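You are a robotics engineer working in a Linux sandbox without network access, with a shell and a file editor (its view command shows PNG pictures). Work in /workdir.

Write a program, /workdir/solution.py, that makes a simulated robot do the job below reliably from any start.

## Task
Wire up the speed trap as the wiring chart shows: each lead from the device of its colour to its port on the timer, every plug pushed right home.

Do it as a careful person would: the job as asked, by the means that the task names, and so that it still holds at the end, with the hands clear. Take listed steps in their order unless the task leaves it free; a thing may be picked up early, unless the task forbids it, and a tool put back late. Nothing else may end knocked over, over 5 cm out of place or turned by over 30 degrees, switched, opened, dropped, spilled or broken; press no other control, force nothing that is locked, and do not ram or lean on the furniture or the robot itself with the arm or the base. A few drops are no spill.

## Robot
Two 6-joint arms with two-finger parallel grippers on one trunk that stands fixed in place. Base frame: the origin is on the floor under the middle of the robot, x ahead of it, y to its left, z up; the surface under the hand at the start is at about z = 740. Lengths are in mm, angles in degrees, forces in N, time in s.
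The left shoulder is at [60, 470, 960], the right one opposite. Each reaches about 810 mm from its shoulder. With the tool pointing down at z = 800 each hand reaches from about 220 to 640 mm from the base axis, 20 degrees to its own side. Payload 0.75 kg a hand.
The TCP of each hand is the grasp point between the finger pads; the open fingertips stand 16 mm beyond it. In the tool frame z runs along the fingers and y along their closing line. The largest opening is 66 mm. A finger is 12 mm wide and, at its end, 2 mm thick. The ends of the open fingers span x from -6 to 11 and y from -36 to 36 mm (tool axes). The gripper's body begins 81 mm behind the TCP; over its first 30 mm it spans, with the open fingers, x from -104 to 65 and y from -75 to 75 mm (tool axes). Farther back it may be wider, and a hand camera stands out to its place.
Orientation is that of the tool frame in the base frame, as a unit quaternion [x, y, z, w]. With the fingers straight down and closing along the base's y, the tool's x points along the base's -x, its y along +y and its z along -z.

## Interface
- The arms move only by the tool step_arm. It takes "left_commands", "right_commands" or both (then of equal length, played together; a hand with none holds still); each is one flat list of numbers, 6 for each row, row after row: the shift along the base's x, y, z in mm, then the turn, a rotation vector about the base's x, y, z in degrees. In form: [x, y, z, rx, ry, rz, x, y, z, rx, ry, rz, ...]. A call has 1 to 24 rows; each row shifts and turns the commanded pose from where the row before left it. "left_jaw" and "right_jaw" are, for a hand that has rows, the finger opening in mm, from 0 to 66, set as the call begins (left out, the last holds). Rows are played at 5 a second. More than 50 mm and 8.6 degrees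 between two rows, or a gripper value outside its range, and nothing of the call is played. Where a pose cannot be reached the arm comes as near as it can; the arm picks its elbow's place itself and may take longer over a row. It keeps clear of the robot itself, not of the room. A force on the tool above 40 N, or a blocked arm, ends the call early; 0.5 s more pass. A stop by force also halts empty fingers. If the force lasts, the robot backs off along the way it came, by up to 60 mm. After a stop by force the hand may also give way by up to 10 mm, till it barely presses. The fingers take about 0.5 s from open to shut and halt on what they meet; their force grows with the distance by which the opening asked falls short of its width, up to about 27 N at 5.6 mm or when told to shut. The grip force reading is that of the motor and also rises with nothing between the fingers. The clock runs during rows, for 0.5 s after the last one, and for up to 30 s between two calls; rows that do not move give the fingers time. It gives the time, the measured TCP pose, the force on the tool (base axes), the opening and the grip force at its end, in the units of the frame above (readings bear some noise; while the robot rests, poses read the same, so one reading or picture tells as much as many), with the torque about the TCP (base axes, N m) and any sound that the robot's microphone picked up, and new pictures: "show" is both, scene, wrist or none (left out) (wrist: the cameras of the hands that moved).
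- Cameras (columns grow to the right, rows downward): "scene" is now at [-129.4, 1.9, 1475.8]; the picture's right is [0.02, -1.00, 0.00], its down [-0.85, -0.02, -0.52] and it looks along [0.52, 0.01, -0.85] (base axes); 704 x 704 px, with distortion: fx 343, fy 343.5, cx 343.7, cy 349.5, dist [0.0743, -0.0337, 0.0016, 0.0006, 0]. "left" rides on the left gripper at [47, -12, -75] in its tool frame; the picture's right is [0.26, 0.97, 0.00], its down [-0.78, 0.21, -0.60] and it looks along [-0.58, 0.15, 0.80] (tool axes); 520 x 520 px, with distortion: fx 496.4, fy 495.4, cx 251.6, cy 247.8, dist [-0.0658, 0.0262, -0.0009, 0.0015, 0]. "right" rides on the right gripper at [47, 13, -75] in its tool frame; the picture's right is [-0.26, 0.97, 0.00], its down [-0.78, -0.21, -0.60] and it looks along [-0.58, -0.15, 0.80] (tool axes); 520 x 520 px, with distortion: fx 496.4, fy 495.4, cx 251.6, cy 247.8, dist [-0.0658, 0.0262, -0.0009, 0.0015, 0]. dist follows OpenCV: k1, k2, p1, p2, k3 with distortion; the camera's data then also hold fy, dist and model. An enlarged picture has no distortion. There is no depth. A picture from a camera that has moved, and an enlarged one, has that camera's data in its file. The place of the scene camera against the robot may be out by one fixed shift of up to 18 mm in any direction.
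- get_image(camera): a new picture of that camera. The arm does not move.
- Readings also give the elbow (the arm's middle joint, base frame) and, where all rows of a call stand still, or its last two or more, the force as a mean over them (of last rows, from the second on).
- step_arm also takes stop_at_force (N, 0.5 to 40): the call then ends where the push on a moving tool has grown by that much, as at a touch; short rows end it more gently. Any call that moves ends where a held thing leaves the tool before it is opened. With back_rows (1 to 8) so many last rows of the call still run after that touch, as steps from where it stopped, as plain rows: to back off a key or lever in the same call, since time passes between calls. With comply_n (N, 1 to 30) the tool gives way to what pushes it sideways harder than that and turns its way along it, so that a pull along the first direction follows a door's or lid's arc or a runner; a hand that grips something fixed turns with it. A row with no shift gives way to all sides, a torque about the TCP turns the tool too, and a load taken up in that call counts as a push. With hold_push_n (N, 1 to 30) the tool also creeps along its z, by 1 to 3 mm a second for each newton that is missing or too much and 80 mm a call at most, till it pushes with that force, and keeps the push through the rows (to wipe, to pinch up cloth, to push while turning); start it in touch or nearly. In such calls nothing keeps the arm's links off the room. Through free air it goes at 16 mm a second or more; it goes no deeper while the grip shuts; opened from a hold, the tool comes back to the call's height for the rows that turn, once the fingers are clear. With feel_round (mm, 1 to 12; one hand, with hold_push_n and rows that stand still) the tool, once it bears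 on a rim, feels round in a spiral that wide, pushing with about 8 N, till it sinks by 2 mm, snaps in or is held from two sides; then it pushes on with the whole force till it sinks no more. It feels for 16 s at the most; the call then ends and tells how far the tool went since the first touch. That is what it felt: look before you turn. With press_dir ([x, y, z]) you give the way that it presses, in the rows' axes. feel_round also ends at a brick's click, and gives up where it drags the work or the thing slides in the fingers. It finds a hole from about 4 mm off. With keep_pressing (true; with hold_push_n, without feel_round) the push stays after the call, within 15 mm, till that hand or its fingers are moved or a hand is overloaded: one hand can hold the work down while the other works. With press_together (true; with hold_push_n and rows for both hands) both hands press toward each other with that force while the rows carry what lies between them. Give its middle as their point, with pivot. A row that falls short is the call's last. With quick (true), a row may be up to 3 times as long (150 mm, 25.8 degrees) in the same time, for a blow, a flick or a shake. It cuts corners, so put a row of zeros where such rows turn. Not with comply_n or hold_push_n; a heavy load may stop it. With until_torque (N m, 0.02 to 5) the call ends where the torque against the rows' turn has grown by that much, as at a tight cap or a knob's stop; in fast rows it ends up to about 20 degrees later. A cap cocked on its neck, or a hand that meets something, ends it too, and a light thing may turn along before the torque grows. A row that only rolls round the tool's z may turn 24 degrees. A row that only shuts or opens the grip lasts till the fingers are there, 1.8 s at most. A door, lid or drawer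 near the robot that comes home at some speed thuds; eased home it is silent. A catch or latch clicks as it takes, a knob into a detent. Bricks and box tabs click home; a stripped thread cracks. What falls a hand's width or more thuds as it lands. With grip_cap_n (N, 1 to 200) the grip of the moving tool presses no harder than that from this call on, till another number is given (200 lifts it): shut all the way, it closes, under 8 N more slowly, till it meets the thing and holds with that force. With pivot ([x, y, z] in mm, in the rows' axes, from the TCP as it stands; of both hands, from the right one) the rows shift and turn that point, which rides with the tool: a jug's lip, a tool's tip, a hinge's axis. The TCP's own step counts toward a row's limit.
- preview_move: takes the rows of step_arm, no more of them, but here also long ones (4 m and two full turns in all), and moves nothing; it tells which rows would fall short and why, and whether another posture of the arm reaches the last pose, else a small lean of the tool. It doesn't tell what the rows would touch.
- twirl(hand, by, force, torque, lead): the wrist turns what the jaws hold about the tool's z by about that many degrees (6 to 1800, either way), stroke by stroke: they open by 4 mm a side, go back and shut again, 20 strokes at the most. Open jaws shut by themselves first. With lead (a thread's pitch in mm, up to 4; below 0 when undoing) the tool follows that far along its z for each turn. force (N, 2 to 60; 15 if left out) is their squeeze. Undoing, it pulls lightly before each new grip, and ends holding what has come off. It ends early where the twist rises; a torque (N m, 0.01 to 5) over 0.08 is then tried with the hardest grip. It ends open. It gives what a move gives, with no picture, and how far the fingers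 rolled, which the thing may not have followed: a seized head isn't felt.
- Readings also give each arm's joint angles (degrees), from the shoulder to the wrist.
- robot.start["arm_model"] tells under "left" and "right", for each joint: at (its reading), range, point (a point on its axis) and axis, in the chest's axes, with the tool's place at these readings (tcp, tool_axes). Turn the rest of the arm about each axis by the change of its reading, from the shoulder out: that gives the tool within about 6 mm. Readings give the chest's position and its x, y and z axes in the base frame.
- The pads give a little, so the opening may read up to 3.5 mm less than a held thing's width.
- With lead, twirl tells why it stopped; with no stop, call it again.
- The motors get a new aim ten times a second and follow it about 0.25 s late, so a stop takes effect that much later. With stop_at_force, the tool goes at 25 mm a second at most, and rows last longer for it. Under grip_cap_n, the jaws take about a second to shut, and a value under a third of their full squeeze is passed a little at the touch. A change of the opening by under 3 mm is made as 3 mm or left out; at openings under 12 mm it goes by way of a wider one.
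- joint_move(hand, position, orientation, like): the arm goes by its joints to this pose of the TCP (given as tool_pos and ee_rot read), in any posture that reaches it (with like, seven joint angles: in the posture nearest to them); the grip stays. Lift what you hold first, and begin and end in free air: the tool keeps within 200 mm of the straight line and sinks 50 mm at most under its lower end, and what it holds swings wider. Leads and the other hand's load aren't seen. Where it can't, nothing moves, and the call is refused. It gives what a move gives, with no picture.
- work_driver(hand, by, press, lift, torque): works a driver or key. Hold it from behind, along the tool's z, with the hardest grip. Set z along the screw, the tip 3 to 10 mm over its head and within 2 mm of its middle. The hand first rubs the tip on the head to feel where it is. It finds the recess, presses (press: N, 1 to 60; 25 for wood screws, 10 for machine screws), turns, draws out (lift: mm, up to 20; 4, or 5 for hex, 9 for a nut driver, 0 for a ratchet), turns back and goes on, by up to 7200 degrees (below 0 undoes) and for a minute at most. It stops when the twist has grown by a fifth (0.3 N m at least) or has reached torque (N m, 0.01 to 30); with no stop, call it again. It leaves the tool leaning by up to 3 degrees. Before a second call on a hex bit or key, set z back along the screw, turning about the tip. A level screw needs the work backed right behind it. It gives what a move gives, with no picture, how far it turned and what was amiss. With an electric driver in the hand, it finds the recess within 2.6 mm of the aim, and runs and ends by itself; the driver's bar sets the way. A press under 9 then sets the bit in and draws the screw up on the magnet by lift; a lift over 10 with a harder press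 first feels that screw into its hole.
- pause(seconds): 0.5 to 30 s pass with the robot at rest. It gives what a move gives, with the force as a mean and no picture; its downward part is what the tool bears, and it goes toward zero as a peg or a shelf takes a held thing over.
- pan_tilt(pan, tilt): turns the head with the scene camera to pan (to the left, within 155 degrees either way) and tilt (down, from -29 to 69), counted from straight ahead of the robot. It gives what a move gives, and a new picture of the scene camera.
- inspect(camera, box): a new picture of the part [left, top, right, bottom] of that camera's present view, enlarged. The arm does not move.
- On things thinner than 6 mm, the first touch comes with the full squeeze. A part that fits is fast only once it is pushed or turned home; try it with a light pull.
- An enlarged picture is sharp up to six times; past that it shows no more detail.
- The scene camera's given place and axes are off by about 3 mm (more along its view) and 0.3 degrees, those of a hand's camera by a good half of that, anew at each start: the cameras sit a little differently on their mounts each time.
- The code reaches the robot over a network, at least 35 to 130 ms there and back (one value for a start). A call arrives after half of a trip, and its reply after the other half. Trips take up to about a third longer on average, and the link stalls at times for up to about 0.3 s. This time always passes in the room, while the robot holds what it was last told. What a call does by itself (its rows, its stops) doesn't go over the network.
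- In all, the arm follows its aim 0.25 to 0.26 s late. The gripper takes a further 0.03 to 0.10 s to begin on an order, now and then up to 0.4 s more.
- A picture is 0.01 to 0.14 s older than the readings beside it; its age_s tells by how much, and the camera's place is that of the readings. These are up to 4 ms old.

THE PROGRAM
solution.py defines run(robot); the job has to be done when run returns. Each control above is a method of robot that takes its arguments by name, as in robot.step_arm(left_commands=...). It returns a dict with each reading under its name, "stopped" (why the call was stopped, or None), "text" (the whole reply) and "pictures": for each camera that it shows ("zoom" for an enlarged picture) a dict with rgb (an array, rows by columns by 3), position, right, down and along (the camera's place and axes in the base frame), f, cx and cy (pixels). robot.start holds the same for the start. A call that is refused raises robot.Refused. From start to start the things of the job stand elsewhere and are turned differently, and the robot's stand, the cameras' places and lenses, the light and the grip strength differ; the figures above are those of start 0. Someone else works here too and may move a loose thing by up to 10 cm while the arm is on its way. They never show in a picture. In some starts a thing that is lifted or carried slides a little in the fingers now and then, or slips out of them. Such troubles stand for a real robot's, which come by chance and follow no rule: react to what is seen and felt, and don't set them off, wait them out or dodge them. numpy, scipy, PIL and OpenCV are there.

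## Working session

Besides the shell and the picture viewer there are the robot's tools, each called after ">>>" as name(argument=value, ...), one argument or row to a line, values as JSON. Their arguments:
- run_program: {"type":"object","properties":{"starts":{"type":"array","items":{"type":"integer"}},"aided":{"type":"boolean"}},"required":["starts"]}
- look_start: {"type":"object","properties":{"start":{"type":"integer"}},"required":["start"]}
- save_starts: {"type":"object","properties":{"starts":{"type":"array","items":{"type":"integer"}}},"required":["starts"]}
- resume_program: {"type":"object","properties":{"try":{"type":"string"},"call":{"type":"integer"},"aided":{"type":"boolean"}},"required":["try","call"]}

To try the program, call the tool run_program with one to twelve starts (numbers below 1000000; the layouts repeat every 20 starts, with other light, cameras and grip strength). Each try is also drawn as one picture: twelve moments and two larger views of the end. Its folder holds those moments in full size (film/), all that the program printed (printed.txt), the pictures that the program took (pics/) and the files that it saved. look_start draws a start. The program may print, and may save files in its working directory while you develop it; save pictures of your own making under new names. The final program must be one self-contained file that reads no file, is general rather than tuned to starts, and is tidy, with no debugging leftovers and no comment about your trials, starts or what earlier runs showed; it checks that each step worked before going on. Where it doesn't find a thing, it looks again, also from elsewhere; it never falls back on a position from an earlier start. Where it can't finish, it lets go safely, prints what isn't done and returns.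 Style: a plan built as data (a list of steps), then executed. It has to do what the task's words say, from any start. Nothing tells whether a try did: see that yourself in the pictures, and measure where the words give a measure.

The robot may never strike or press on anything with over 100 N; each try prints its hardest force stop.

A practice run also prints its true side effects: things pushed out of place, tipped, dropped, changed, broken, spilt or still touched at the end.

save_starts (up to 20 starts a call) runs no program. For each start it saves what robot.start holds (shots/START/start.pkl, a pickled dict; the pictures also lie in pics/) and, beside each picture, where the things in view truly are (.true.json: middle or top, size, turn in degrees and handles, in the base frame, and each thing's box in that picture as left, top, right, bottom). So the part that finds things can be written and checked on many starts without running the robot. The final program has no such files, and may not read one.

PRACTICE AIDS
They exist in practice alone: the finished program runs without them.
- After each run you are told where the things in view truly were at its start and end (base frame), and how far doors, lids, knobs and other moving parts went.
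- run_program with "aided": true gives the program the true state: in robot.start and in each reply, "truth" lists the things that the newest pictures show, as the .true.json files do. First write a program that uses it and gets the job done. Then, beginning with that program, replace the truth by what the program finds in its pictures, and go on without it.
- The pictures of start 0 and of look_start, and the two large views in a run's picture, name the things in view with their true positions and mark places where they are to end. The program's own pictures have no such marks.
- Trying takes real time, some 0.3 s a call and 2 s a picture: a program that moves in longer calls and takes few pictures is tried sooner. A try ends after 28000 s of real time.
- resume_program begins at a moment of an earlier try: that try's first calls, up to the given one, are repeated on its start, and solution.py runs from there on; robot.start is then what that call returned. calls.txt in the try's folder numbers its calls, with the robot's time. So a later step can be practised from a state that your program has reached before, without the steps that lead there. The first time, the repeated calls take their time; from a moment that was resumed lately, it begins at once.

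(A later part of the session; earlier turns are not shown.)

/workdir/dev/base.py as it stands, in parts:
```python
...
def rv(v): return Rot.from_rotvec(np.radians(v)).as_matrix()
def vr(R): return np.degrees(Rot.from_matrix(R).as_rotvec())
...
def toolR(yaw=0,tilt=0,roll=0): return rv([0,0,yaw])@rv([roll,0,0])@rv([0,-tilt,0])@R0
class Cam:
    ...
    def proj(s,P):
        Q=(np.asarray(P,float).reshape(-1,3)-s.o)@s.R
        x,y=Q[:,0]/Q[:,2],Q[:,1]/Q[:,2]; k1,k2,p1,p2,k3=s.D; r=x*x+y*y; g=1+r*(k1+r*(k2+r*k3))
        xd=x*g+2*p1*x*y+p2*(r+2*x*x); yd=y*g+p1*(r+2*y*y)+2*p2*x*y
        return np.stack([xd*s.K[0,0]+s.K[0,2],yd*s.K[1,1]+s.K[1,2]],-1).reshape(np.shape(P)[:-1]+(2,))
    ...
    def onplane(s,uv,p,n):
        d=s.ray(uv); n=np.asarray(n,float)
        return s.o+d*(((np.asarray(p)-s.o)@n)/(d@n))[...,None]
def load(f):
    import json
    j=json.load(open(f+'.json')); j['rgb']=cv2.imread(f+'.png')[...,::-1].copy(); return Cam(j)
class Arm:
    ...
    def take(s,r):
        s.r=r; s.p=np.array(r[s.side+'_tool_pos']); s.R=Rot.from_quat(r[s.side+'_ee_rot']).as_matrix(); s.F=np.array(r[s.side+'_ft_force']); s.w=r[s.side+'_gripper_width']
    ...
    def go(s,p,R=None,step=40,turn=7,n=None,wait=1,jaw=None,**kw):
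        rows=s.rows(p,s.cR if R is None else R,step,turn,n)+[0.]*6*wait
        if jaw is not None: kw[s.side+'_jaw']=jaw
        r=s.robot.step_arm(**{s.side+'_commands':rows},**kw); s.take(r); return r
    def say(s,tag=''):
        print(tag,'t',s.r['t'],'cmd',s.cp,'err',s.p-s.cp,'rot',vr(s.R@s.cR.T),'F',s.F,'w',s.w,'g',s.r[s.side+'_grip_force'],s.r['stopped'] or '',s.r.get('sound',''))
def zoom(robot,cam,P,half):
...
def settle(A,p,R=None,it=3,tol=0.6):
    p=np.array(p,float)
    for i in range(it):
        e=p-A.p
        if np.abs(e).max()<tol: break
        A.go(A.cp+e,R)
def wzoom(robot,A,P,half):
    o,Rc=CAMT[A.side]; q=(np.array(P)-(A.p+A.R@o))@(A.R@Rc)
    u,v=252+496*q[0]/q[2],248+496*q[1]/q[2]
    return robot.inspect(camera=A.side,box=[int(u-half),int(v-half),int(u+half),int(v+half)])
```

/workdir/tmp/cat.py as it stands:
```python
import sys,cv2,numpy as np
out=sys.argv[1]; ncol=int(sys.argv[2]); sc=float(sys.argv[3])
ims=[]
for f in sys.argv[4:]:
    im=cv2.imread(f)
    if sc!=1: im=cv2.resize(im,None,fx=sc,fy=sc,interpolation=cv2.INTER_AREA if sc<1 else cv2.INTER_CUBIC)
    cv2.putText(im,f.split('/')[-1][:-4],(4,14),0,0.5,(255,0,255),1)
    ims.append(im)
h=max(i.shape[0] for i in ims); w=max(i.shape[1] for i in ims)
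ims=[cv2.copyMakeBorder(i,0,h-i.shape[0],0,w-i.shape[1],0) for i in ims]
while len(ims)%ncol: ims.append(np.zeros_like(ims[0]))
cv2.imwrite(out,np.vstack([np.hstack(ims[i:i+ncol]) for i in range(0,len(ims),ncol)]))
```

>>> run_program(
  starts=[0],
)

```text
start 0: the program ran to its end; ended at 18 s after 17 calls; force stops 1, the hardest at 40 N; side effects: none; picture: runs/006_start0/film.png
truly, at the start (base frame, mm): white lead middle [321.0, 124.0, 745.0]; white plug middle [414.0, 198.0, 746.0], turned -61.0 degrees; white plug middle [436.0, 158.0, 746.0], turned -65.0 degrees; green lead middle [317.0, -17.0, 742.0]; green plug middle [439.0, -21.0, 746.0], turned -103.0 degrees; green plug middle [428.0, -66.0, 746.0], turned -103.0 degrees; yellow lead middle [302.0, 276.0, 742.0]; yellow plug middle [417.0, 313.0, 746.0], turned -83.0 degrees; yellow plug middle [423.0, 268.0, 746.0], turned -83.0 degrees; blue lead middle [301.0, -201.0, 742.0]; blue plug middle [400.0, -135.0, 746.0], turned -68.0 degrees; blue plug middle [418.0, -178.0, 746.0], turned -68.0 degrees; red lead middle [314.0, 78.0, 742.0]; red plug middle [436.0, 86.0, 746.0], turned -97.0 degrees; red plug middle [430.0, 40.0, 746.0], turned -98.0 degrees
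truly, at the end (base frame, mm): white lead middle [321.0, 124.0, 745.0]; white plug middle [414.0, 198.0, 746.0], turned -61.0 degrees; white plug middle [436.0, 158.0, 746.0], turned -65.0 degrees; green lead middle [317.0, -17.0, 742.0]; green plug middle [439.0, -21.0, 746.0], turned -103.0 degrees; green plug middle [428.0, -66.0, 746.0], turned -103.0 degrees; yellow lead middle [302.0, 276.0, 742.0]; yellow plug middle [417.0, 313.0, 746.0], turned -83.0 degrees; yellow plug middle [423.0, 268.0, 746.0], turned -83.0 degrees; blue lead middle [301.0, -201.0, 742.0]; blue plug middle [400.0, -135.0, 746.0], turned -68.0 degrees; blue plug middle [418.0, -178.0, 746.0], turned -68.0 degrees; red lead middle [314.0, 78.0, 742.0]; red plug middle [436.0, 86.0, 746.0], turned -97.0 degrees; red plug middle [430.0, 40.0, 746.0], turned -98.0 degrees; wiring chart middle [837.0, 58.0, 873.0], turned -89.0 degrees
 t 3.2 cmd [400.  20. 830.] err [-3.7 -5.2 -2.2] rot [-0.16  1.42  0.34] F [-3.2 -4.1  0.7] w 65.9 g 0.1  
 t 5.7 cmd [413.31 266.81 816.34] err [-1.91  0.49  3.76] rot [-0.48 -0.33 -0.22] F [ 0.9 -1.   1.8] w 30.0 g 0.0  
 t 10.0 cmd [417.44 262.64 774.15] err [-4.04  4.16 -0.05] rot [-0.06 -0.08 -0.03] F [-3.   2.4  0.5] w 30.0 g 0.0  
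 t 11.3 cmd [417.44 262.64 770.15] err [-4.74  4.56  1.65] rot [0.16 0.05 0.01] F [-2.5  1.8  1.8] w 30.0 g 0.0  
 t 12.3 cmd [417.44 262.64 766.15] err [-4.44  4.46  1.45] rot [0.14 0.05 0.13] F [-1.8  1.   0.8] w 30.0 g 0.0  
 t 13.3 cmd [417.44 262.64 762.15] err [-4.34  4.36  1.55] rot [ 0.16 -0.07  0.01] F [-1.   1.4  2.1] w 30.0 g 0.0  
 t 14.3 cmd [417.44 262.64 758.15] err [-3.94  3.86  1.85] rot [ 0.05 -0.07 -0.01] F [-1.   2.   2.2] w 30.0 g 0.2  
 t 15.4 cmd [417.44 262.64 754.15] err [-3.94  3.66  4.65] rot [ 0.22 -0.29 -0.21] F [-6.3  4.2 11.1] w 29.3 g 0.0  
 t 16.4 cmd [417.44 262.64 750.15] err [-3.74  3.16  8.45] rot [ 0.41 -0.52 -0.53] F [-14.7   8.   23.3] w 28.3 g 0.1  
 t 17.6 cmd [417.44 262.64 746.15] err [-3.74  3.06 13.05] rot [ 1.02 -0.83 -1.24] F [-6.7  3.4 11.1] w 28.8 g 0.0 stopped in row 2 (left hand): the force on the tool passed its limit at 40 N (the readings are from after the stop); the commanded pose is now the measured one
```

```bash
cd /workdir; cat > tmp/last.sh <<'E'
#!/bin/bash
# last.sh ncol scale [n]  -> montage of the last n pics of the newest run
d=$(ls -dt /workdir/runs/*/ | head -1)
python3 /workdir/tmp/cat.py /workdir/tmp/a.png $1 $2 $(ls $d/pics/*.png | grep -v '/000_' | tail -${3:-100})
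E
chmod +x tmp/last.sh; tmp/last.sh 3 0.9
```

```text
(no output)
```

View /workdir/tmp/a.png

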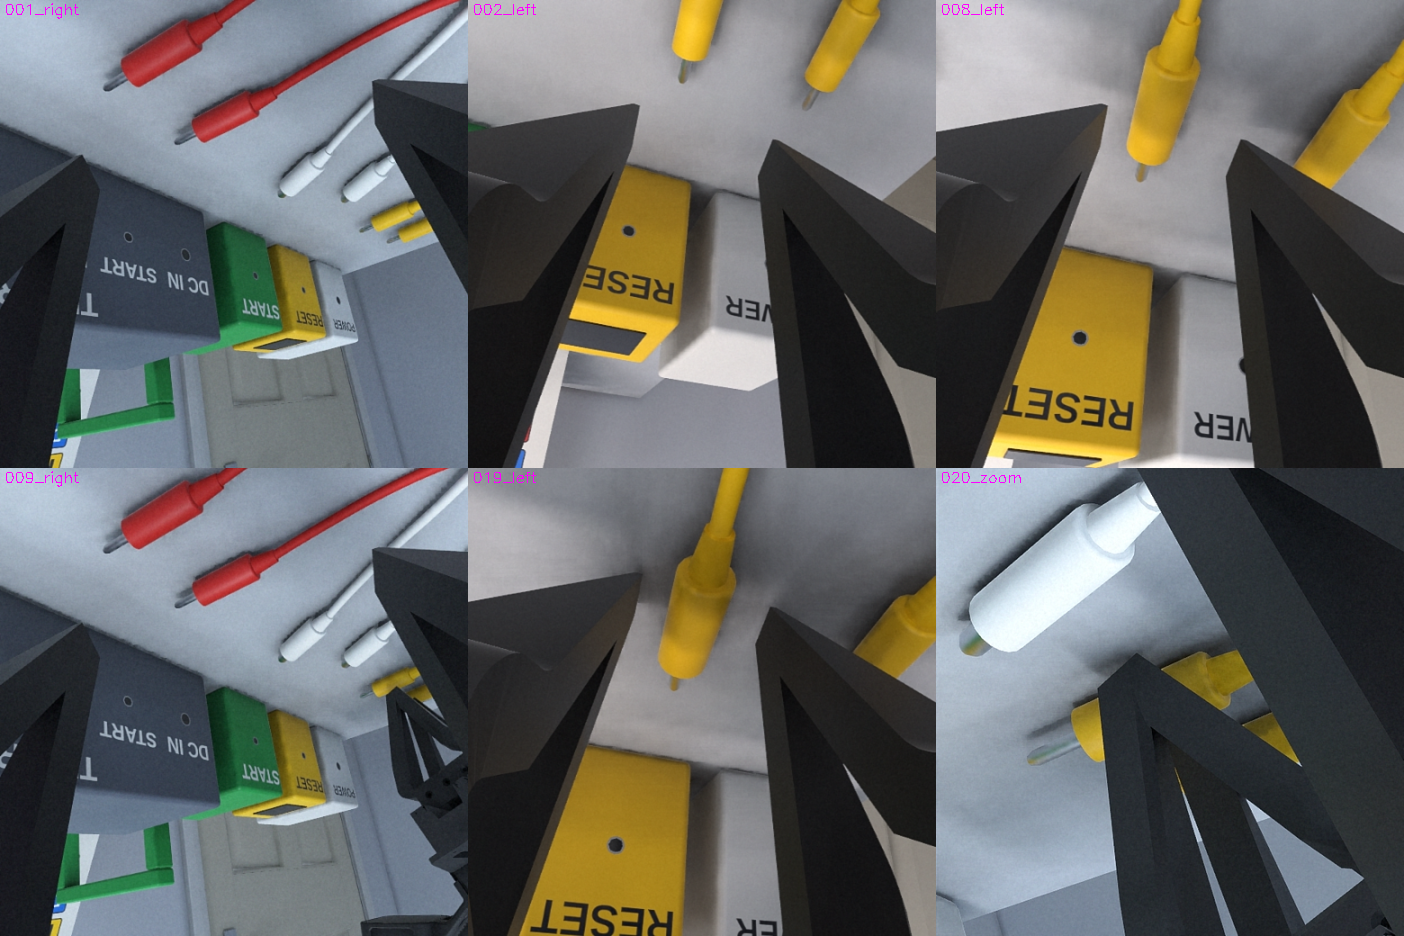

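```bash
cd /workdir; python3 - <<'E'
s=open('dev/base.py').read()
s=s.replace("s.take(r); return r","s.take(r)\n        if 'commanded pose is now the measured' in r['text']: s.cp,s.cR=s.p.copy(),s.R.copy()\n        return r")
open('dev/base.py','w').write(s)
E
cat > solution.py <<'E'
import sys; sys.path.insert(0,'/workdir/dev')
from base import *
import json
def run(robot):
    L,Rr=Arm(robot,'left'),Arm(robot,'right')
    R=toolR(7,15); ax=rv([0,0,7])@[1,0,0]
    g=np.array([423,268,746.])-10*ax
    tcp=g-R@[0,0,11]
    Rr.go([440,30,830],toolR(78,35))
    L.go(tcp+[0,0,60],R,jaw=26)
    L.go(tcp+[0,0,18],R); settle(L,tcp+[0,0,18])
    L.go(L.cp-[0,0,19]); L.say()
    L.go(L.cp,jaw=0,wait=4,show='wrist'); L.say('closed')
    wzoom(robot,Rr,g,60)
    L.go(L.cp+[0,0,40]); L.say('lift')
    R=toolR(0,15); port=np.array([506,270,774.])
    t=port-[45,0,0]-R@[0,0,11]
    L.go(t,R); settle(L,t); L.say('pre')
    robot.get_image(camera='left'); robot.get_image(camera='right'); wzoom(robot,Rr,port-[20,0,0],50); wzoom(robot,L,port-[10,0,0],100)
E
```

```text
(no output)
```

>>> run_program(
  starts=[0],
)

```text
start 0: the program ran to its end; ended at 19 s after 18 calls; force stops 0; side effects: trap yellow lead b is still touched; picture: runs/007_start0/film.png
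truly, at the start (base frame, mm): white lead middle [321.0, 124.0, 745.0]; white plug middle [414.0, 198.0, 746.0], turned -61.0 degrees; white plug middle [436.0, 158.0, 746.0], turned -65.0 degrees; green lead middle [317.0, -17.0, 742.0]; green plug middle [439.0, -21.0, 746.0], turned -103.0 degrees; green plug middle [428.0, -66.0, 746.0], turned -103.0 degrees; yellow lead middle [302.0, 276.0, 742.0]; yellow plug middle [417.0, 313.0, 746.0], turned -83.0 degrees; yellow plug middle [423.0, 268.0, 746.0], turned -83.0 degrees; blue lead middle [301.0, -201.0, 742.0]; blue plug middle [400.0, -135.0, 746.0], turned -68.0 degrees; blue plug middle [418.0, -178.0, 746.0], turned -68.0 degrees; red lead middle [314.0, 78.0, 742.0]; red plug middle [436.0, 86.0, 746.0], turned -97.0 degrees; red plug middle [430.0, 40.0, 746.0], turned -98.0 degrees
truly, at the end (base frame, mm): white lead middle [321.0, 124.0, 745.0]; white plug middle [414.0, 198.0, 746.0], turned -61.0 degrees; white plug middle [436.0, 158.0, 746.0], turned -65.0 degrees; green lead middle [317.0, -17.0, 742.0]; green plug middle [439.0, -21.0, 746.0], turned -103.0 degrees; green plug middle [428.0, -66.0, 746.0], turned -103.0 degrees; yellow lead middle [335.0, 267.0, 750.0]; yellow plug middle [423.0, 318.0, 746.0], turned -89.0 degrees; yellow plug middle [471.0, 271.0, 772.0], turned -91.0 degrees; blue lead middle [301.0, -201.0, 742.0]; blue plug middle [400.0, -135.0, 746.0], turned -68.0 degrees; blue plug middle [418.0, -178.0, 746.0], turned -68.0 degrees; red lead middle [314.0, 78.0, 742.0]; red plug middle [436.0, 86.0, 746.0], turned -97.0 degrees; red plug middle [430.0, 40.0, 746.0], turned -98.0 degrees; wiring chart middle [837.0, 58.0, 873.0], turned -89.0 degrees
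 t 11.1 cmd [414.5  262.04 754.4 ] err [-4.9   4.16  4.5 ] rot [0.1  0.16 0.07] F [-7.4  3.8 10.2] w 25.3 g 0.0  
closed t 12.9 cmd [414.5  262.04 754.4 ] err [-4.6   0.26  4.1 ] rot [-0.07 -0.32 -0.19] F [-6.3  3.  11.4] w 10.6 g 26.8  
lift t 14.1 cmd [414.5  262.04 794.4 ] err [-7.6   4.36 -8.1 ] rot [ 0.68  0.78 -0.2 ] F [ 0.8 -0.2 -3.4] w 10.6 g 26.8  
pre t 18.4 cmd [460.71 266.7  784.6 ] err [-1.11  3.   -0.3 ] rot [-0.24 -0.06  0.08] F [ 1.4 -0.4 -0.6] w 10.6 g 27.1
```

```bash
cd /workdir; tmp/last.sh 3 0.9; tail -3 runs/007_start0/calls.txt
```

```text
16 18.6 s get_image
17 18.7 s inspect
18 18.9 s inspect
```

View /workdir/tmp/a.png

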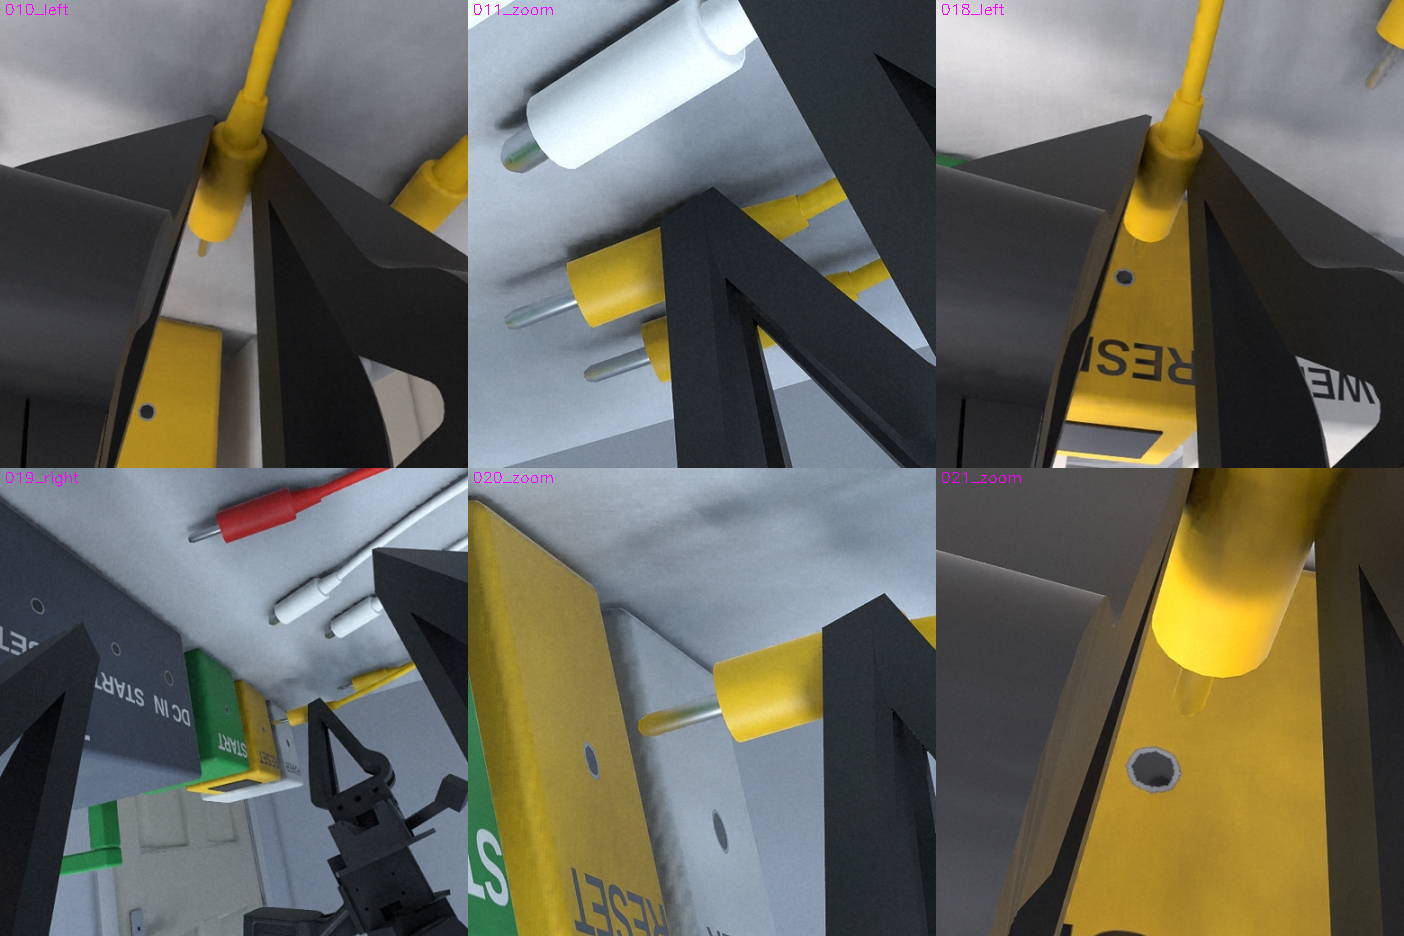

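```bash
cd /workdir; cat > solution.py <<'E'
import sys; sys.path.insert(0,'/workdir/dev')
from base import *
import json
def run(robot):
    L,Rr=Arm(robot,'left'),Arm(robot,'right')
    port=np.array([506,270,774.])
    print(L.p)
    r=L.go(L.cp,wait=5,hold_push_n=15,feel_round=4,press_dir=[1,0,0]); print(r['text'])
    wzoom(robot,Rr,port-[20,0,0],50); wzoom(robot,L,port-[5,0,0],100)
    r=L.go(L.cp,wait=10,hold_push_n=25,press_dir=[1,0,0]); print(L.p,L.F,r['stopped'],r['text'].split('\n')[-1])
    wzoom(robot,Rr,port-[20,0,0],50)
    r=L.go(L.cp,wait=3,jaw=26); print(L.p,L.F,r['stopped'],r['text'].split('\n')[-1])
    wzoom(robot,Rr,port-[20,0,0],50)
    r=L.go(L.cp+[-15,0,40]); wzoom(robot,Rr,port-[20,0,0],50); robot.get_image(camera='left')
E
```

```text
(no output)
```

>>> resume_program(
  try="007_start0",
  call=18,
)

```text
start 0: the program ran to its end; ended at 43 s after 10 calls; force stops 0; side effects: none; picture: runs/008_start0/film.png
truly, at the start (base frame, mm): white lead middle [321.0, 124.0, 745.0]; white plug middle [414.0, 198.0, 746.0], turned -61.0 degrees; white plug middle [436.0, 158.0, 746.0], turned -65.0 degrees; green lead middle [317.0, -17.0, 742.0]; green plug middle [439.0, -21.0, 746.0], turned -103.0 degrees; green plug middle [428.0, -66.0, 746.0], turned -103.0 degrees; yellow lead middle [302.0, 276.0, 742.0]; yellow plug middle [417.0, 313.0, 746.0], turned -83.0 degrees; yellow plug middle [423.0, 268.0, 746.0], turned -83.0 degrees; blue lead middle [301.0, -201.0, 742.0]; blue plug middle [400.0, -135.0, 746.0], turned -68.0 degrees; blue plug middle [418.0, -178.0, 746.0], turned -68.0 degrees; red lead middle [314.0, 78.0, 742.0]; red plug middle [436.0, 86.0, 746.0], turned -97.0 degrees; red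 plug middle [430.0, 40.0, 746.0], turned -98.0 degrees
truly, at the end (base frame, mm): white lead middle [321.0, 124.0, 745.0]; white plug middle [414.0, 198.0, 746.0], turned -61.0 degrees; white plug middle [436.0, 158.0, 746.0], turned -65.0 degrees; green lead middle [317.0, -17.0, 742.0]; green plug middle [439.0, -21.0, 746.0], turned -103.0 degrees; green plug middle [428.0, -66.0, 746.0], turned -103.0 degrees; yellow lead middle [342.0, 260.0, 742.0]; yellow plug middle [428.0, 321.0, 746.0], turned -87.0 degrees; yellow plug middle [478.0, 266.0, 746.0], turned -82.0 degrees; blue lead middle [301.0, -201.0, 742.0]; blue plug middle [400.0, -135.0, 746.0], turned -68.0 degrees; blue plug middle [418.0, -178.0, 746.0], turned -68.0 degrees; red lead middle [314.0, 78.0, 742.0]; red plug middle [436.0, 86.0, 746.0], turned -97.0 degrees; red plug middle [430.0, 40.0, 746.0], turned -98.0 degrees; wiring chart middle [837.0, 58.0, 873.0], turned -89.0 degrees
[459.3 269.7 784.3]
t: 36.9
left_tool_pos: [470.4, 263.8, 778.4]
left_ee_rot: [0.015, 0.993, -0.001, 0.119]
left_ft_force: [-6.6, -2.4, 1.5]
left_mean force: [-11.83, 1.72, 0.25]
left_torque: [0.04, 0.05, -0.06]
left_gripper_width: 10.6
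left_grip_force: 27.0
left_joint angles: [29.4, 31.2, 0.0, 104.2, -11.8, 33.1, 36.8]
left_elbow: [239.9, 368.8, 1186.1]
right_tool_pos: [438.1, 26.7, 826.9]
right_ee_rot: [-0.601, 0.742, 0.195, 0.223]
right_ft_force: [-0.5, -1.4, 0.4]
right_mean force: [-1.03, -1.0, 0.77]
right_torque: [-0.01, 0.04, 0.04]
right_gripper_width: 65.9
right_grip_force: 0.1
right_joint angles: [47.0, 46.2, 0.0, 70.2, 30.3, 37.8, -51.0]
right_elbow: [236.1, -281.0, 1125.1]
left joints allow a turn about the tool's z of: [210.0, -140.0]
the left tool went since the first touch: [2.4, -3.4, -4.0]
chest position: [-0.2, -0.1, 960.0]
chest axes: [[1.0, 0.0, 0.0002], [0.0, 1.0, 0.0], [-0.0002, 0.0, 1.0]]
head pan, tilt: [1.4, 58.6]
[477.6 263.3 766.2] [-27.3   5.8  -0.8] None head pan, tilt: [1.4, 58.6]
[488.8 262.7 772. ] [-17.9   0.6  -3.5] None head pan, tilt: [1.4, 58.6]
```

```bash
cd /workdir; tmp/last.sh 3 0.8 6
```

```text
(no output)
```

View /workdir/tmp/a.png

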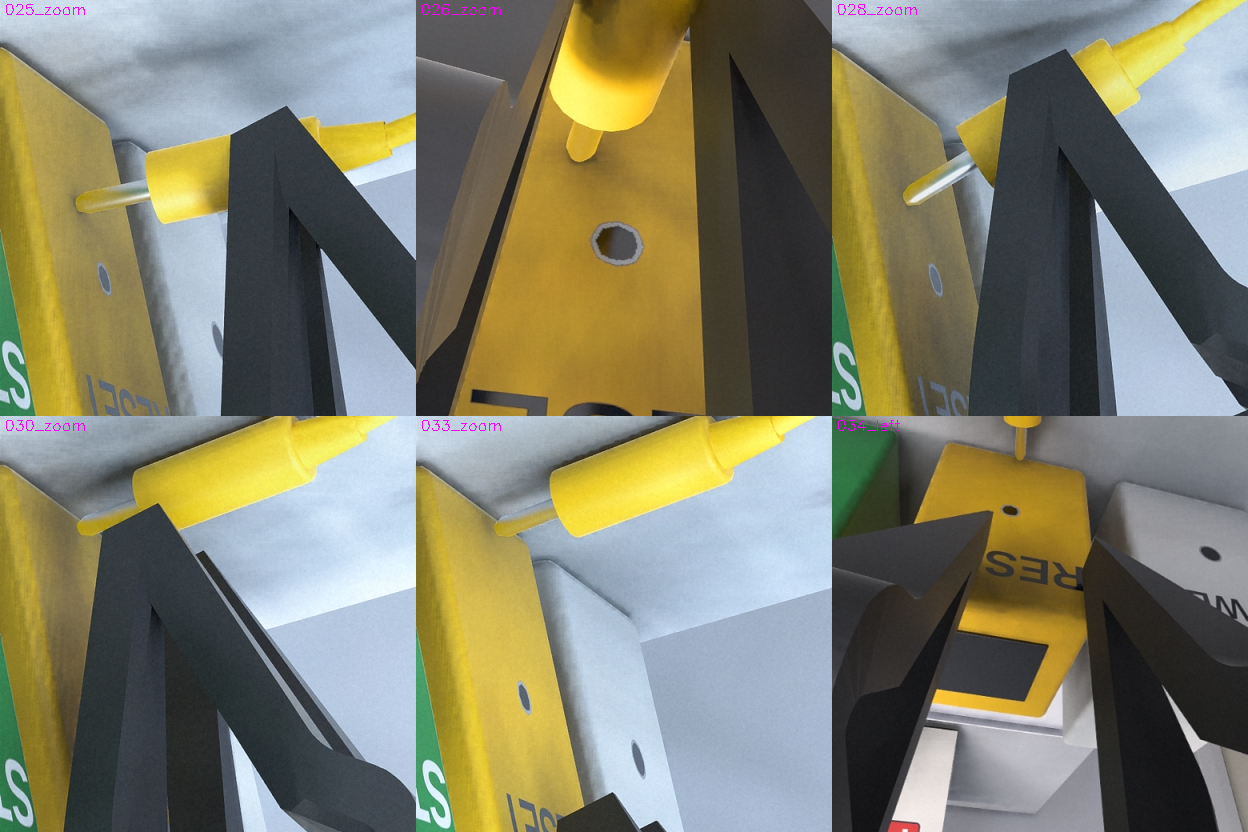

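```bash
cd /workdir; cat > solution.py <<'E'
import sys; sys.path.insert(0,'/workdir/dev')
from base import *
import pickle
def run(robot):
    rng=np.random.default_rng(1)
    log=[]
    for side,y0 in (('left',170),('right',-120)):
        A=Arm(robot,side)
        def rec(r,tag):
            log.append(dict(side=side,tag=tag,cp=A.cp.copy(),cR=A.cR.copy(),r={k:v for k,v in r.items() if k not in('pictures','text')}))
        A.go([400,y0,880],toolR(0,15),jaw=40)
        for i in range(30):
            p=np.array([430,y0,810])+rng.uniform(-1,1,3)*[25,70,20]
            rec(A.go(p,toolR(rng.uniform(-12,12),15+rng.uniform(-8,12),rng.uniform(-8,8)),wait=3),'big')
        rec(A.go([440,y0,800],toolR(0,15),wait=3),'big')
        for i in range(4): rec(A.go(A.cp,wait=10),'wait')
        for i in range(40):
            rec(A.go(A.cp+rng.uniform(-3,3,3),rv(rng.uniform(-.5,.5,3))@A.cR,wait=2),'small')
        A.go([300,np.sign(y0)*400,950],toolR(0,15))
    pickle.dump((robot.start['arm_model'],{k:v for k,v in robot.start.items() if k!='pictures'},log),open('log.pkl','wb'))
E
cat > tmp/trk.py <<'E'
import sys; sys.path.insert(0,'dev')
from base import *
import glob
fs=sorted(glob.glob('runs/005_start0/pics/0*_left.png'))[2:26]
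ref=load(fs[8][:-4]); g0=cv2.cvtColor(ref.rgb,cv2.COLOR_RGB2GRAY)
T=g0[300:360,235:275]
for f in fs:
    c=load(f[:-4]); g=cv2.cvtColor(c.rgb,cv2.COLOR_RGB2GRAY)
    m=cv2.matchTemplate(g,T,cv2.TM_CCOEFF_NORMED); y,x=np.unravel_index(m.argmax(),m.shape)
    dx=(m[y,x+1]-m[y,x-1])/2/(2*m[y,x]-m[y,x+1]-m[y,x-1]); dy=(m[y+1,x]-m[y-1,x])/2/(2*m[y,x]-m[y+1,x]-m[y-1,x])
    print(f[-12:-9],c.o,c.onplane([x+dx+20,y+dy+30],[506,0,0],[1,0,0]),round(float(m.max()),2))
E
python3 tmp/trk.py
```

```text
002 [383.4 121.6 844.4] [506.  147.2 790.5] 0.94
003 [383.6 121.5 844.4] [506.   147.26 790.45] 0.94
004 [385.5 121.3 844.3] [506.   147.23 790.68] 0.96
006 [387.  121.2 844. ] [506.   147.16 790.42] 0.97
007 [390.  121.4 843.7] [506.  147.  790.4] 0.99
008 [390.1 121.3 843.7] [506.   147.01 790.34] 0.98
009 [390.9 122.1 843.8] [506.   146.95 790.48] 0.99
010 [391.3 122.6 843.7] [506.   146.92 790.55] 0.98
012 [391.1 122.8 843.9] [506.   147.03 790.8 ] 1.0
013 [391.2 122.7 843.8] [506.   146.95 790.75] 1.0
014 [391.5 122.3 844.3] [506.   146.99 790.72] 0.99
015 [391.7 122.2 844.1] [506.   146.99 790.49] 0.98
016 [392.  121.7 843.9] [506.   147.06 790.51] 0.99
018 [392.2 121.3 844.5] [506.   147.2  790.41] 0.99
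019 [392.4 120.8 845. ] [506.   147.15 790.3 ] 0.98
020 [392.3 120.5 845. ] [506.  147.  790.2] 0.98
021 [392.2 120.4 845. ] [506.   146.95 790.23] 0.99
022 [391.8 120.8 845. ] [506.   146.99 790.33] 0.98
024 [391.9 120.6 845.1] [506.   146.92 790.41] 0.99
025 [391.9 120.6 845.1] [506.   147.03 790.39] 0.98
026 [391.9 120.5 845.1] [506.   147.04 790.39] 0.99
027 [392.  120.3 845. ] [506.   147.05 790.35] 0.99
028 [391.9 120.1 844.3] [506.   147.16 790.19] 0.98
030 [391.7 119.7 842.8] [506.   147.11 790.41] 0.98
```

>>> run_program(
  starts=[0,3],
)

```text
start 0: the program ran to its end; ended at 237 s after 154 calls; force stops 0; side effects: none; picture: runs/009_start0/film.png
truly, at the start (base frame, mm): white lead middle [321.0, 124.0, 745.0]; white plug middle [414.0, 198.0, 746.0], turned -61.0 degrees; white plug middle [436.0, 158.0, 746.0], turned -65.0 degrees; green lead middle [317.0, -17.0, 742.0]; green plug middle [439.0, -21.0, 746.0], turned -103.0 degrees; green plug middle [428.0, -66.0, 746.0], turned -103.0 degrees; yellow lead middle [302.0, 276.0, 742.0]; yellow plug middle [417.0, 313.0, 746.0], turned -83.0 degrees; yellow plug middle [423.0, 268.0, 746.0], turned -83.0 degrees; blue lead middle [301.0, -201.0, 742.0]; blue plug middle [400.0, -135.0, 746.0], turned -68.0 degrees; blue plug middle [418.0, -178.0, 746.0], turned -68.0 degrees; red lead middle [314.0, 78.0, 742.0]; red plug middle [436.0, 86.0, 746.0], turned -97.0 degrees; red plug middle [430.0, 40.0, 746.0], turned -98.0 degrees
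truly, at the end (base frame, mm): white lead middle [321.0, 124.0, 745.0]; white plug middle [414.0, 198.0, 746.0], turned -61.0 degrees; white plug middle [436.0, 158.0, 746.0], turned -65.0 degrees; green lead middle [317.0, -17.0, 742.0]; green plug middle [439.0, -21.0, 746.0], turned -103.0 degrees; green plug middle [428.0, -66.0, 746.0], turned -103.0 degrees; yellow lead middle [302.0, 276.0, 742.0]; yellow plug middle [417.0, 313.0, 746.0], turned -83.0 degrees; yellow plug middle [423.0, 268.0, 746.0], turned -83.0 degrees; blue lead middle [301.0, -201.0, 742.0]; blue plug middle [400.0, -135.0, 746.0], turned -68.0 degrees; blue plug middle [418.0, -178.0, 746.0], turned -68.0 degrees; red lead middle [314.0, 78.0, 742.0]; red plug middle [436.0, 86.0, 746.0], turned -97.0 degrees; red plug middle [430.0, 40.0, 746.0], turned -98.0 degrees; red t-shirt middle [683.0, -399.0, 772.0], its own corners (two of the hem, then the upper outer ends) [[604.0, -404.0, 741.0], [676.0, -394.0, 741.0], [732.0, -497.0, 741.0], [628.0, -322.0, 741.0]], the middle of its top edge [766.0, -421.0, 745.0], 20% lying open

start 3: the program ran to its end; ended at 224 s after 154 calls; force stops 0; side effects: none; picture: runs/009_start3/film.png
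truly, at the start (base frame, mm): white lead middle [289.0, 142.0, 742.0]; white plug middle [386.0, 212.0, 746.0], turned -66.0 degrees; white plug middle [405.0, 170.0, 746.0], turned -66.0 degrees; green lead middle [310.0, -79.0, 743.0]; green plug middle [418.0, -18.0, 746.0], turned -73.0 degrees; green plug middle [427.0, -63.0, 746.0], turned -73.0 degrees; yellow lead middle [334.0, 261.0, 742.0]; yellow plug middle [453.0, 286.0, 746.0], turned -89.0 degrees; yellow plug middle [454.0, 240.0, 746.0], turned -89.0 degrees; blue lead middle [344.0, -137.0, 743.0]; blue plug middle [466.0, -124.0, 746.0], turned -90.0 degrees; blue plug middle [456.0, -168.0, 746.0], turned -94.0 degrees; red lead middle [291.0, 46.0, 742.0]; red plug middle [407.0, 80.0, 746.0], turned -84.0 degrees; red plug middle [412.0, 34.0, 746.0], turned -84.0 degrees
truly, at the end (base frame, mm): white lead middle [289.0, 142.0, 742.0]; white plug middle [386.0, 212.0, 746.0], turned -66.0 degrees; white plug middle [405.0, 170.0, 746.0], turned -66.0 degrees; green lead middle [310.0, -79.0, 743.0]; green plug middle [418.0, -18.0, 746.0], turned -73.0 degrees; green plug middle [427.0, -63.0, 746.0], turned -73.0 degrees; yellow lead middle [334.0, 261.0, 742.0]; yellow plug middle [453.0, 286.0, 746.0], turned -89.0 degrees; yellow plug middle [454.0, 240.0, 746.0], turned -89.0 degrees; blue lead middle [344.0, -137.0, 743.0]; blue plug middle [466.0, -124.0, 746.0], turned -90.0 degrees; blue plug middle [456.0, -168.0, 746.0], turned -94.0 degrees; red lead middle [291.0, 46.0, 742.0]; red plug middle [407.0, 80.0, 746.0], turned -84.0 degrees; red plug middle [412.0, 34.0, 746.0], turned -84.0 degrees; red t-shirt middle [683.0, -398.0, 772.0], its own corners (two of the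 hem, then the upper outer ends) [[604.0, -403.0, 741.0], [676.0, -394.0, 741.0], [733.0, -497.0, 741.0], [628.0, -322.0, 741.0]], the middle of its top edge [767.0, -420.0, 745.0], 20% lying open
```

```bash
cd /workdir; cat >> dev/base.py <<'E'
class Kin:
    J=[0,1,3,4,5,6]
    def __init__(s,m,chest=(0,0,960)):
        s.q0=np.array(m['at'])[s.J]; s.pt=np.array(m['point'])[s.J]+chest; s.ax=np.array(m['axis'])[s.J]; s.ax/=np.linalg.norm(s.ax,axis=1)[:,None]
        s.tcp=np.array(m['tcp'])+chest; u,_,v=np.linalg.svd(np.array(m['tool_axes']).T); s.R=u@v; s.rng=np.array(m['range'])[s.J]
    def fk(s,q):
        R=np.eye(3); t=np.zeros(3); A=[];P=[]
        for a,p,d in zip(s.ax,s.pt,q-s.q0):
            A.append(R@a); P.append(R@p+t); M=rv(a*d); t=R@(p-M@p)+t; R=R@M
        p=R@s.tcp+t; A=np.array(A); P=np.array(P)
        return p,R@s.R,np.vstack([np.cross(A,p-P).T*np.pi/180,A.T])
    def ik(s,p,R,q,it=30):
        q=np.array(q,float)
        for i in range(it):
            pp,RR,J=s.fk(q); e=np.r_[p-pp,vr(R@RR.T)]
            if np.abs(e).max()<1e-4: break
            d=np.linalg.solve(J.T@J+1e-4*np.eye(6),J.T@e); q+=d*min(1,15/np.abs(d).max())
        return q
E
cat > tmp/id.py <<'E'
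import sys; sys.path.insert(0,'dev')
from base import *
import pickle
for run in ('009_start0','009_start3'):
  m,st,log=pickle.load(open(f'runs/{run}/log.pkl','rb'))
  for side in ('left','right'):
    K=Kin(m[side]); D=[];T=[];E=[];Q=[];tags=[]
    for l in log:
        if l['side']!=side: continue
        r=l['r']; qr=np.array(r[side+'_joint angles'])[K.J]; p=np.array(r[side+'_tool_pos']); R=Rot.from_quat(r[side+'_ee_rot']).as_matrix()
        E.append(K.fk(qr)[0]-p)
        q=K.ik(p,R,qr); qc=K.ik(l['cp'],l['cR'],q); J=K.fk(q)[2].copy(); J[:3]*=180/np.pi/1000
        w=np.r_[r[side+'_mean force'],r[side+'_torque']]
        D.append(qc-q); T.append(J.T@w); Q.append(q); tags.append(l['tag'])
    D,T,E,Q=map(np.array,(D,T,E,Q))
    print(run,side,'fk err',E.mean(0),E.std(0))
    dq=np.diff(Q,axis=0,prepend=Q[:1]); big=np.array([t=='big' for t in tags]); big[0]=False
    for j in range(6):
        a=big&(dq[:,j]>1); b=big&(dq[:,j]<-1); k=np.polyfit(D[:,j],T[:,j],1)
        print(j,'lag+ %.2f±%.2f lag- %.2f±%.2f'%(D[a,j].mean(),D[a,j].std(),D[b,j].mean(),D[b,j].std()),'tau/deg',k,'res %.2f'%np.std(T[:,j]-np.polyval(k,D[:,j])),'tau+ %.2f tau- %.2f'%(T[a,j].mean(),T[b,j].mean()))
    if run=='009_start0' and side=='left':
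        for i in range(29,52): print(tags[i],'dq',dq[i],'lag',D[i],'tau',T[i])
E
python3 tmp/id.py
```

```text
009_start0 left fk err [-0.03  0.04 -0.05] [0.25 0.29 0.28]
0 lag+ 0.03±0.16 lag- 0.06±0.15 tau/deg [-0.19 -0.02] res 0.16 tau+ -0.12 tau- 0.13
1 lag+ 0.80±0.15 lag- -0.70±0.12 tau/deg [-0.29  0.15] res 0.29 tau+ -0.01 tau- 0.38
2 lag+ -0.91±0.24 lag- -1.80±0.21 tau/deg [-2.01 -2.62] res 0.45 tau+ -1.09 tau- 1.09
3 lag+ 0.25±0.30 lag- 0.11±0.33 tau/deg [0.02 0.01] res 0.07 tau+ -0.02 tau- 0.06
4 lag+ 1.07±0.21 lag- 0.57±0.22 tau/deg [ 0.67 -0.45] res 0.49 tau+ 0.22 tau- -0.18
5 lag+ -0.17±0.36 lag- -0.16±0.33 tau/deg [0. 0.] res 0.04 tau+ 0.01 tau- -0.01
big dq [  8.59   8.73  -6.96 -19.71  -2.    29.54] lag [ 0.15  0.81 -1.67  0.46  0.52 -0.43] tau [-0.1  -0.04  1.    0.15  0.52  0.03]
big dq [ -3.69   3.17 -12.26  24.21  14.22 -27.44] lag [-0.09  0.83 -1.87  0.78  1.08 -0.62] tau [-0.01 -0.08  1.06  0.07  0.56 -0.02]
wait dq [-0.02  0.05 -0.12  0.03  0.06 -0.05] lag [-0.07  0.78 -1.75  0.76  1.02 -0.57] tau [-0.03  0.03  1.07  0.04  0.54 -0.02]
wait dq [-0.    0.02 -0.11  0.02  0.1   0.08] lag [-0.07  0.76 -1.63  0.74  0.92 -0.65] tau [ 0.04  0.11  0.98  0.03  0.53 -0.05]
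wait dq [-0.01  0.03 -0.06  0.01  0.03 -0.02] lag [-0.06  0.73 -1.57  0.73  0.89 -0.63] tau [-0.06  0.03  0.83  0.06  0.46  0.01]
wait dq [ 0.    0.03 -0.04  0.    0.   -0.  ] lag [-0.06  0.7  -1.54  0.73  0.89 -0.63] tau [-0.12 -0.01  0.67 -0.    0.38 -0.02]
small dq [-0.04  0.08  0.05 -0.28 -0.11  0.18] lag [ 0.14  1.01 -1.8   0.01  0.84 -0.17] tau [-0.26 -0.    0.85  0.07  0.59  0.05]
small dq [ 0.    0.43 -1.14  0.29  0.83 -0.47] lag [-0.03  0.93 -1.9   0.3   1.13 -0.36] tau [ 0.13  0.3   1.51  0.1   0.76 -0.04]
small dq [ 0.02  0.15 -0.02 -0.05 -0.13  0.08] lag [-0.11  0.81 -1.23  0.04  0.45 -0.15] tau [-0.02 -0.31  0.36 -0.    0.39 -0.02]
small dq [ 0.02  0.02  0.   -0.04  0.    0.28] lag [ 0.11  0.71 -1.25  0.48  0.7  -0.39] tau [-0.1  -0.35 -0.18 -0.03  0.07  0.  ]
small dq [-0.4  -0.    0.05  1.43 -0.14 -2.09] lag [ 0.02  0.72 -1.52 -0.19  0.9   0.43] tau [ 0.08 -0.13  0.43 -0.01  0.29 -0.04]
small dq [-0.04  0.07  0.47 -0.4  -0.13  0.88] lag [ 0.1   0.18 -1.15 -0.14  0.94 -0.04] tau [-0.17 -0.29 -0.89 -0.06 -0.35  0.04]
small dq [ 0.39 -0.02  0.06 -0.72  0.2   1.12] lag [ 0.29 -0.06 -0.89 -0.14  0.75  0.38] tau [-0.12  0.22 -0.53 -0.   -0.48  0.05]
small dq [ 0.47 -0.04  0.78 -1.   -0.41  0.95] lag [ 0.11 -0.02 -1.11  0.23  0.64 -0.13] tau [ 0.25 -0.14 -0.94 -0.06 -0.45 -0.02]
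small dq [ 0.25  0.01 -0.05  0.23  0.04  0.77] lag [ 0.35  0.15 -0.92 -0.4   0.51  0.37] tau [-0.02 -0.04 -0.54 -0.01 -0.29  0.03]
small dq [-0.1  -0.01  0.08  0.13  0.37 -1.27] lag [-0.02  0.33 -1.68  0.08  0.93  0.07] tau [ 0.05  0.46  0.65 -0.    0.19 -0.07]
small dq [-0.01  0.03 -0.06  0.09 -0.04  0.16] lag [ 0.36  0.38 -1.12 -0.61  0.39  0.57] tau [-0.08 -0.01 -0.07 -0.03  0.05 -0.02]
small dq [ 0.34 -0.01 -0.03 -0.26  0.1   0.16] lag [ 0.34  0.36 -1.41 -0.19  0.77  0.04] tau [-0.2   0.17  0.42  0.05  0.13  0.04]
small dq [ 0.17  0.08  0.29 -1.   -0.76  0.54] lag [ 0.18  0.18 -0.88  0.14  0.39 -0.21] tau [-0.05 -0.36 -0.78 -0.02 -0.43  0.05]
small dq [ 0.28 -0.14  0.3  -0.61 -0.24  0.3 ] lag [ 0.24  0.27 -0.97  0.16  0.66 -0.27] tau [-0.05 -0.35 -0.91 -0.04 -0.41  0.06]
small dq [ 0.02  0.29 -0.35  0.25  0.25 -0.54] lag [ 0.34  0.94 -1.91 -0.01  1.23 -0.02] tau [-0.29  0.17  1.19  0.01  0.59 -0.01]
small dq [ 0.46  0.15 -0.1  -0.54  0.46  0.22] lag [ 0.25  0.82 -1.6   0.05  0.78  0.02] tau [-0.29  0.2   0.99  0.08  0.63  0.06]
small dq [-0.06  0.12 -0.07  0.09 -0.6  -0.28] lag [-0.13  0.98 -1.5   0.27  0.56 -0.59] tau [-0.03 -0.38  0.21  0.03  0.32  0.01]
009_start0 right fk err [-0.02  0.01  0.01] [0.25 0.24 0.36]
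0 lag+ 0.12±0.12 lag- -0.03±0.11 tau/deg [-0.33  0.06] res 0.17 tau+ -0.13 tau- 0.16
1 lag+ 0.90±0.13 lag- -0.65±0.13 tau/deg [-0.25  0.37] res 0.30 tau+ 0.15 tau- 0.47
2 lag+ -0.68±0.22 lag- -1.58±0.27 tau/deg [-1.91 -2.11] res 0.62 tau+ -1.02 tau- 1.13
3 lag+ 0.02±0.27 lag- -0.19±0.28 tau/deg [-0.05  0.01] res 0.06 tau+ -0.00 tau- 0.05
4 lag+ 0.83±0.24 lag- 0.21±0.24 tau/deg [ 0.26 -0.22] res 0.64 tau+ 0.42 tau- -0.32
5 lag+ 0.28±0.25 lag- 0.07±0.30 tau/deg [ 0.02 -0.01] res 0.03 tau+ 0.01 tau- -0.01
009_start3 left fk err [-0.04  0.02  0.05] [0.23 0.25 0.29]
0 lag+ 0.01±0.16 lag- 0.03±0.24 tau/deg [-0.09 -0.01] res 0.16 tau+ -0.08 tau- 0.14
1 lag+ 0.88±0.20 lag- -0.42±0.25 tau/deg [-0.29  0.13] res 0.32 tau+ 0.12 tau- 0.34
2 lag+ -0.78±0.26 lag- -1.74±0.31 tau/deg [-1.51 -1.72] res 0.64 tau+ -1.09 tau- 1.14
3 lag+ 0.17±0.33 lag- 0.16±0.37 tau/deg [0.01 0.01] res 0.07 tau+ -0.02 tau- 0.06
4 lag+ 0.96±0.26 lag- 0.48±0.32 tau/deg [ 0.37 -0.18] res 0.52 tau+ 0.24 tau- -0.23
5 lag+ -0.11±0.29 lag- -0.09±0.38 tau/deg [-0.  0.] res 0.03 tau+ 0.02 tau- -0.01
009_start3 right fk err [-0.02  0.05  0.04] [0.24 0.23 0.28]
0 lag+ 0.03±0.19 lag- -0.04±0.16 tau/deg [0.09 0.01] res 0.16 tau+ -0.08 tau- 0.11
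1 lag+ 1.31±0.19 lag- -0.29±0.26 tau/deg [-0.27  0.39] res 0.30 tau+ 0.13 tau- 0.46
2 lag+ -1.06±0.18 lag- -1.84±0.44 tau/deg [-1.52 -2.18] res 0.60 tau+ -1.07 tau- 1.06
3 lag+ 0.14±0.24 lag- -0.13±0.34 tau/deg [-0.08  0.01] res 0.07 tau+ -0.01 tau- 0.05
4 lag+ 0.88±0.28 lag- 0.41±0.18 tau/deg [ 1.11 -0.73] res 0.47 tau+ 0.33 tau- -0.35
5 lag+ 0.23±0.37 lag- -0.10±0.30 tau/deg [0.02 0.  ] res 0.03 tau+ 0.02 tau- -0.01
```

```bash
cd /workdir
cat > tmp/rect.py <<'E'
import sys; sys.path.insert(0,'dev')
from base import *
def rect(c,X,y0,y1,z0,z1,s):
    Y,Z=np.meshgrid(np.arange(y0,y1,-1/s),np.arange(z1,z0,-1/s))
    uv=c.proj(np.stack([np.full_like(Y,X),Y,Z],-1)).astype(np.float32)
    return cv2.remap(c.rgb,uv[...,0],uv[...,1],cv2.INTER_CUBIC)
a=load('runs/002_start0/pics/002_zoom');b=load('runs/002_start0/pics/003_zoom');c=load('runs/002_start0/pics/004_zoom')
r=[rect(k,514,y+10,y-10,764,784,12) for k,y in((a,335.3),(a,269),(b,131.4),(b,89.6),(b,6),(c,-197.5))]
top=np.hstack(r)
bot=np.hstack([rect(a,514,380,160,730,860,2.25),rect(b,514,160,-70,730,860,2.25),rect(c,514,-70,-260,730,860,2.25)])
bot=cv2.resize(bot,(top.shape[1],bot.shape[0]))
cv2.imwrite('tmp/a.png',np.vstack([top,bot])[...,::-1])
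for i,x in enumerate(r):
    g=x.mean(2); print(i,g[120,36:205:4].astype(int))
print(r[4].mean(2)[60:181:4,120].astype(int))
E
python3 tmp/rect.py
```

```text
0 [165 165 166 166 164 164 168 168 164 152 133 101  66  42  36  37  40  41  41  41  42  43  43  43  42  41  42  42  41  35  40  68 105 133 157 170 169 167 166 167 167 166 165]
1 [109 111 111 111 110 108 108 109 111 113 116 116 106  87  57  38  36  40  41  42  42  42  43  43  42  33  45  77 105 115 115 111 110 109 108 108 108 107 108 107 107 106 105]
2 [ 67  68  68  68  67  67  62  67  87 108  87  53  36  39  42  43  43  42  42  42  43  43  43  43  43  43  43  40  36  47  79 102  93  76  65  66  67  69  69  67  68  69  68]
3 [ 68  69  69  69  69  69  70  70  70  68  66  80 107 112  80  48  36  42  43  42  42  43  45  46  43  40  44  72 101 102  82  67  68  69  69  68  68  68  69  69  70  69  69]
4 [124 113  69  44  41  48  48  48  47  47  47  47  46  45  46  45  46  46  45  44  45  45  45  45  46  46  46  46  45  45  46  46  45  45  46  46  45  45  43  46  58  90 111]
5 [126  93  55  48  50  52  50  51  51  51  50  50  51  51  52  52  52  51  50  50  50  51  51  52  51  51  52  53  53  53  54  51  52  52  51  51  51  49  48  52  80 112 121]
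[ 75  73  70  76  87 100 106  90  63  45  41  41  46  46  45  45  45  45  44  43  44  44  50  66  83  94  95  86  74  71  70]
```

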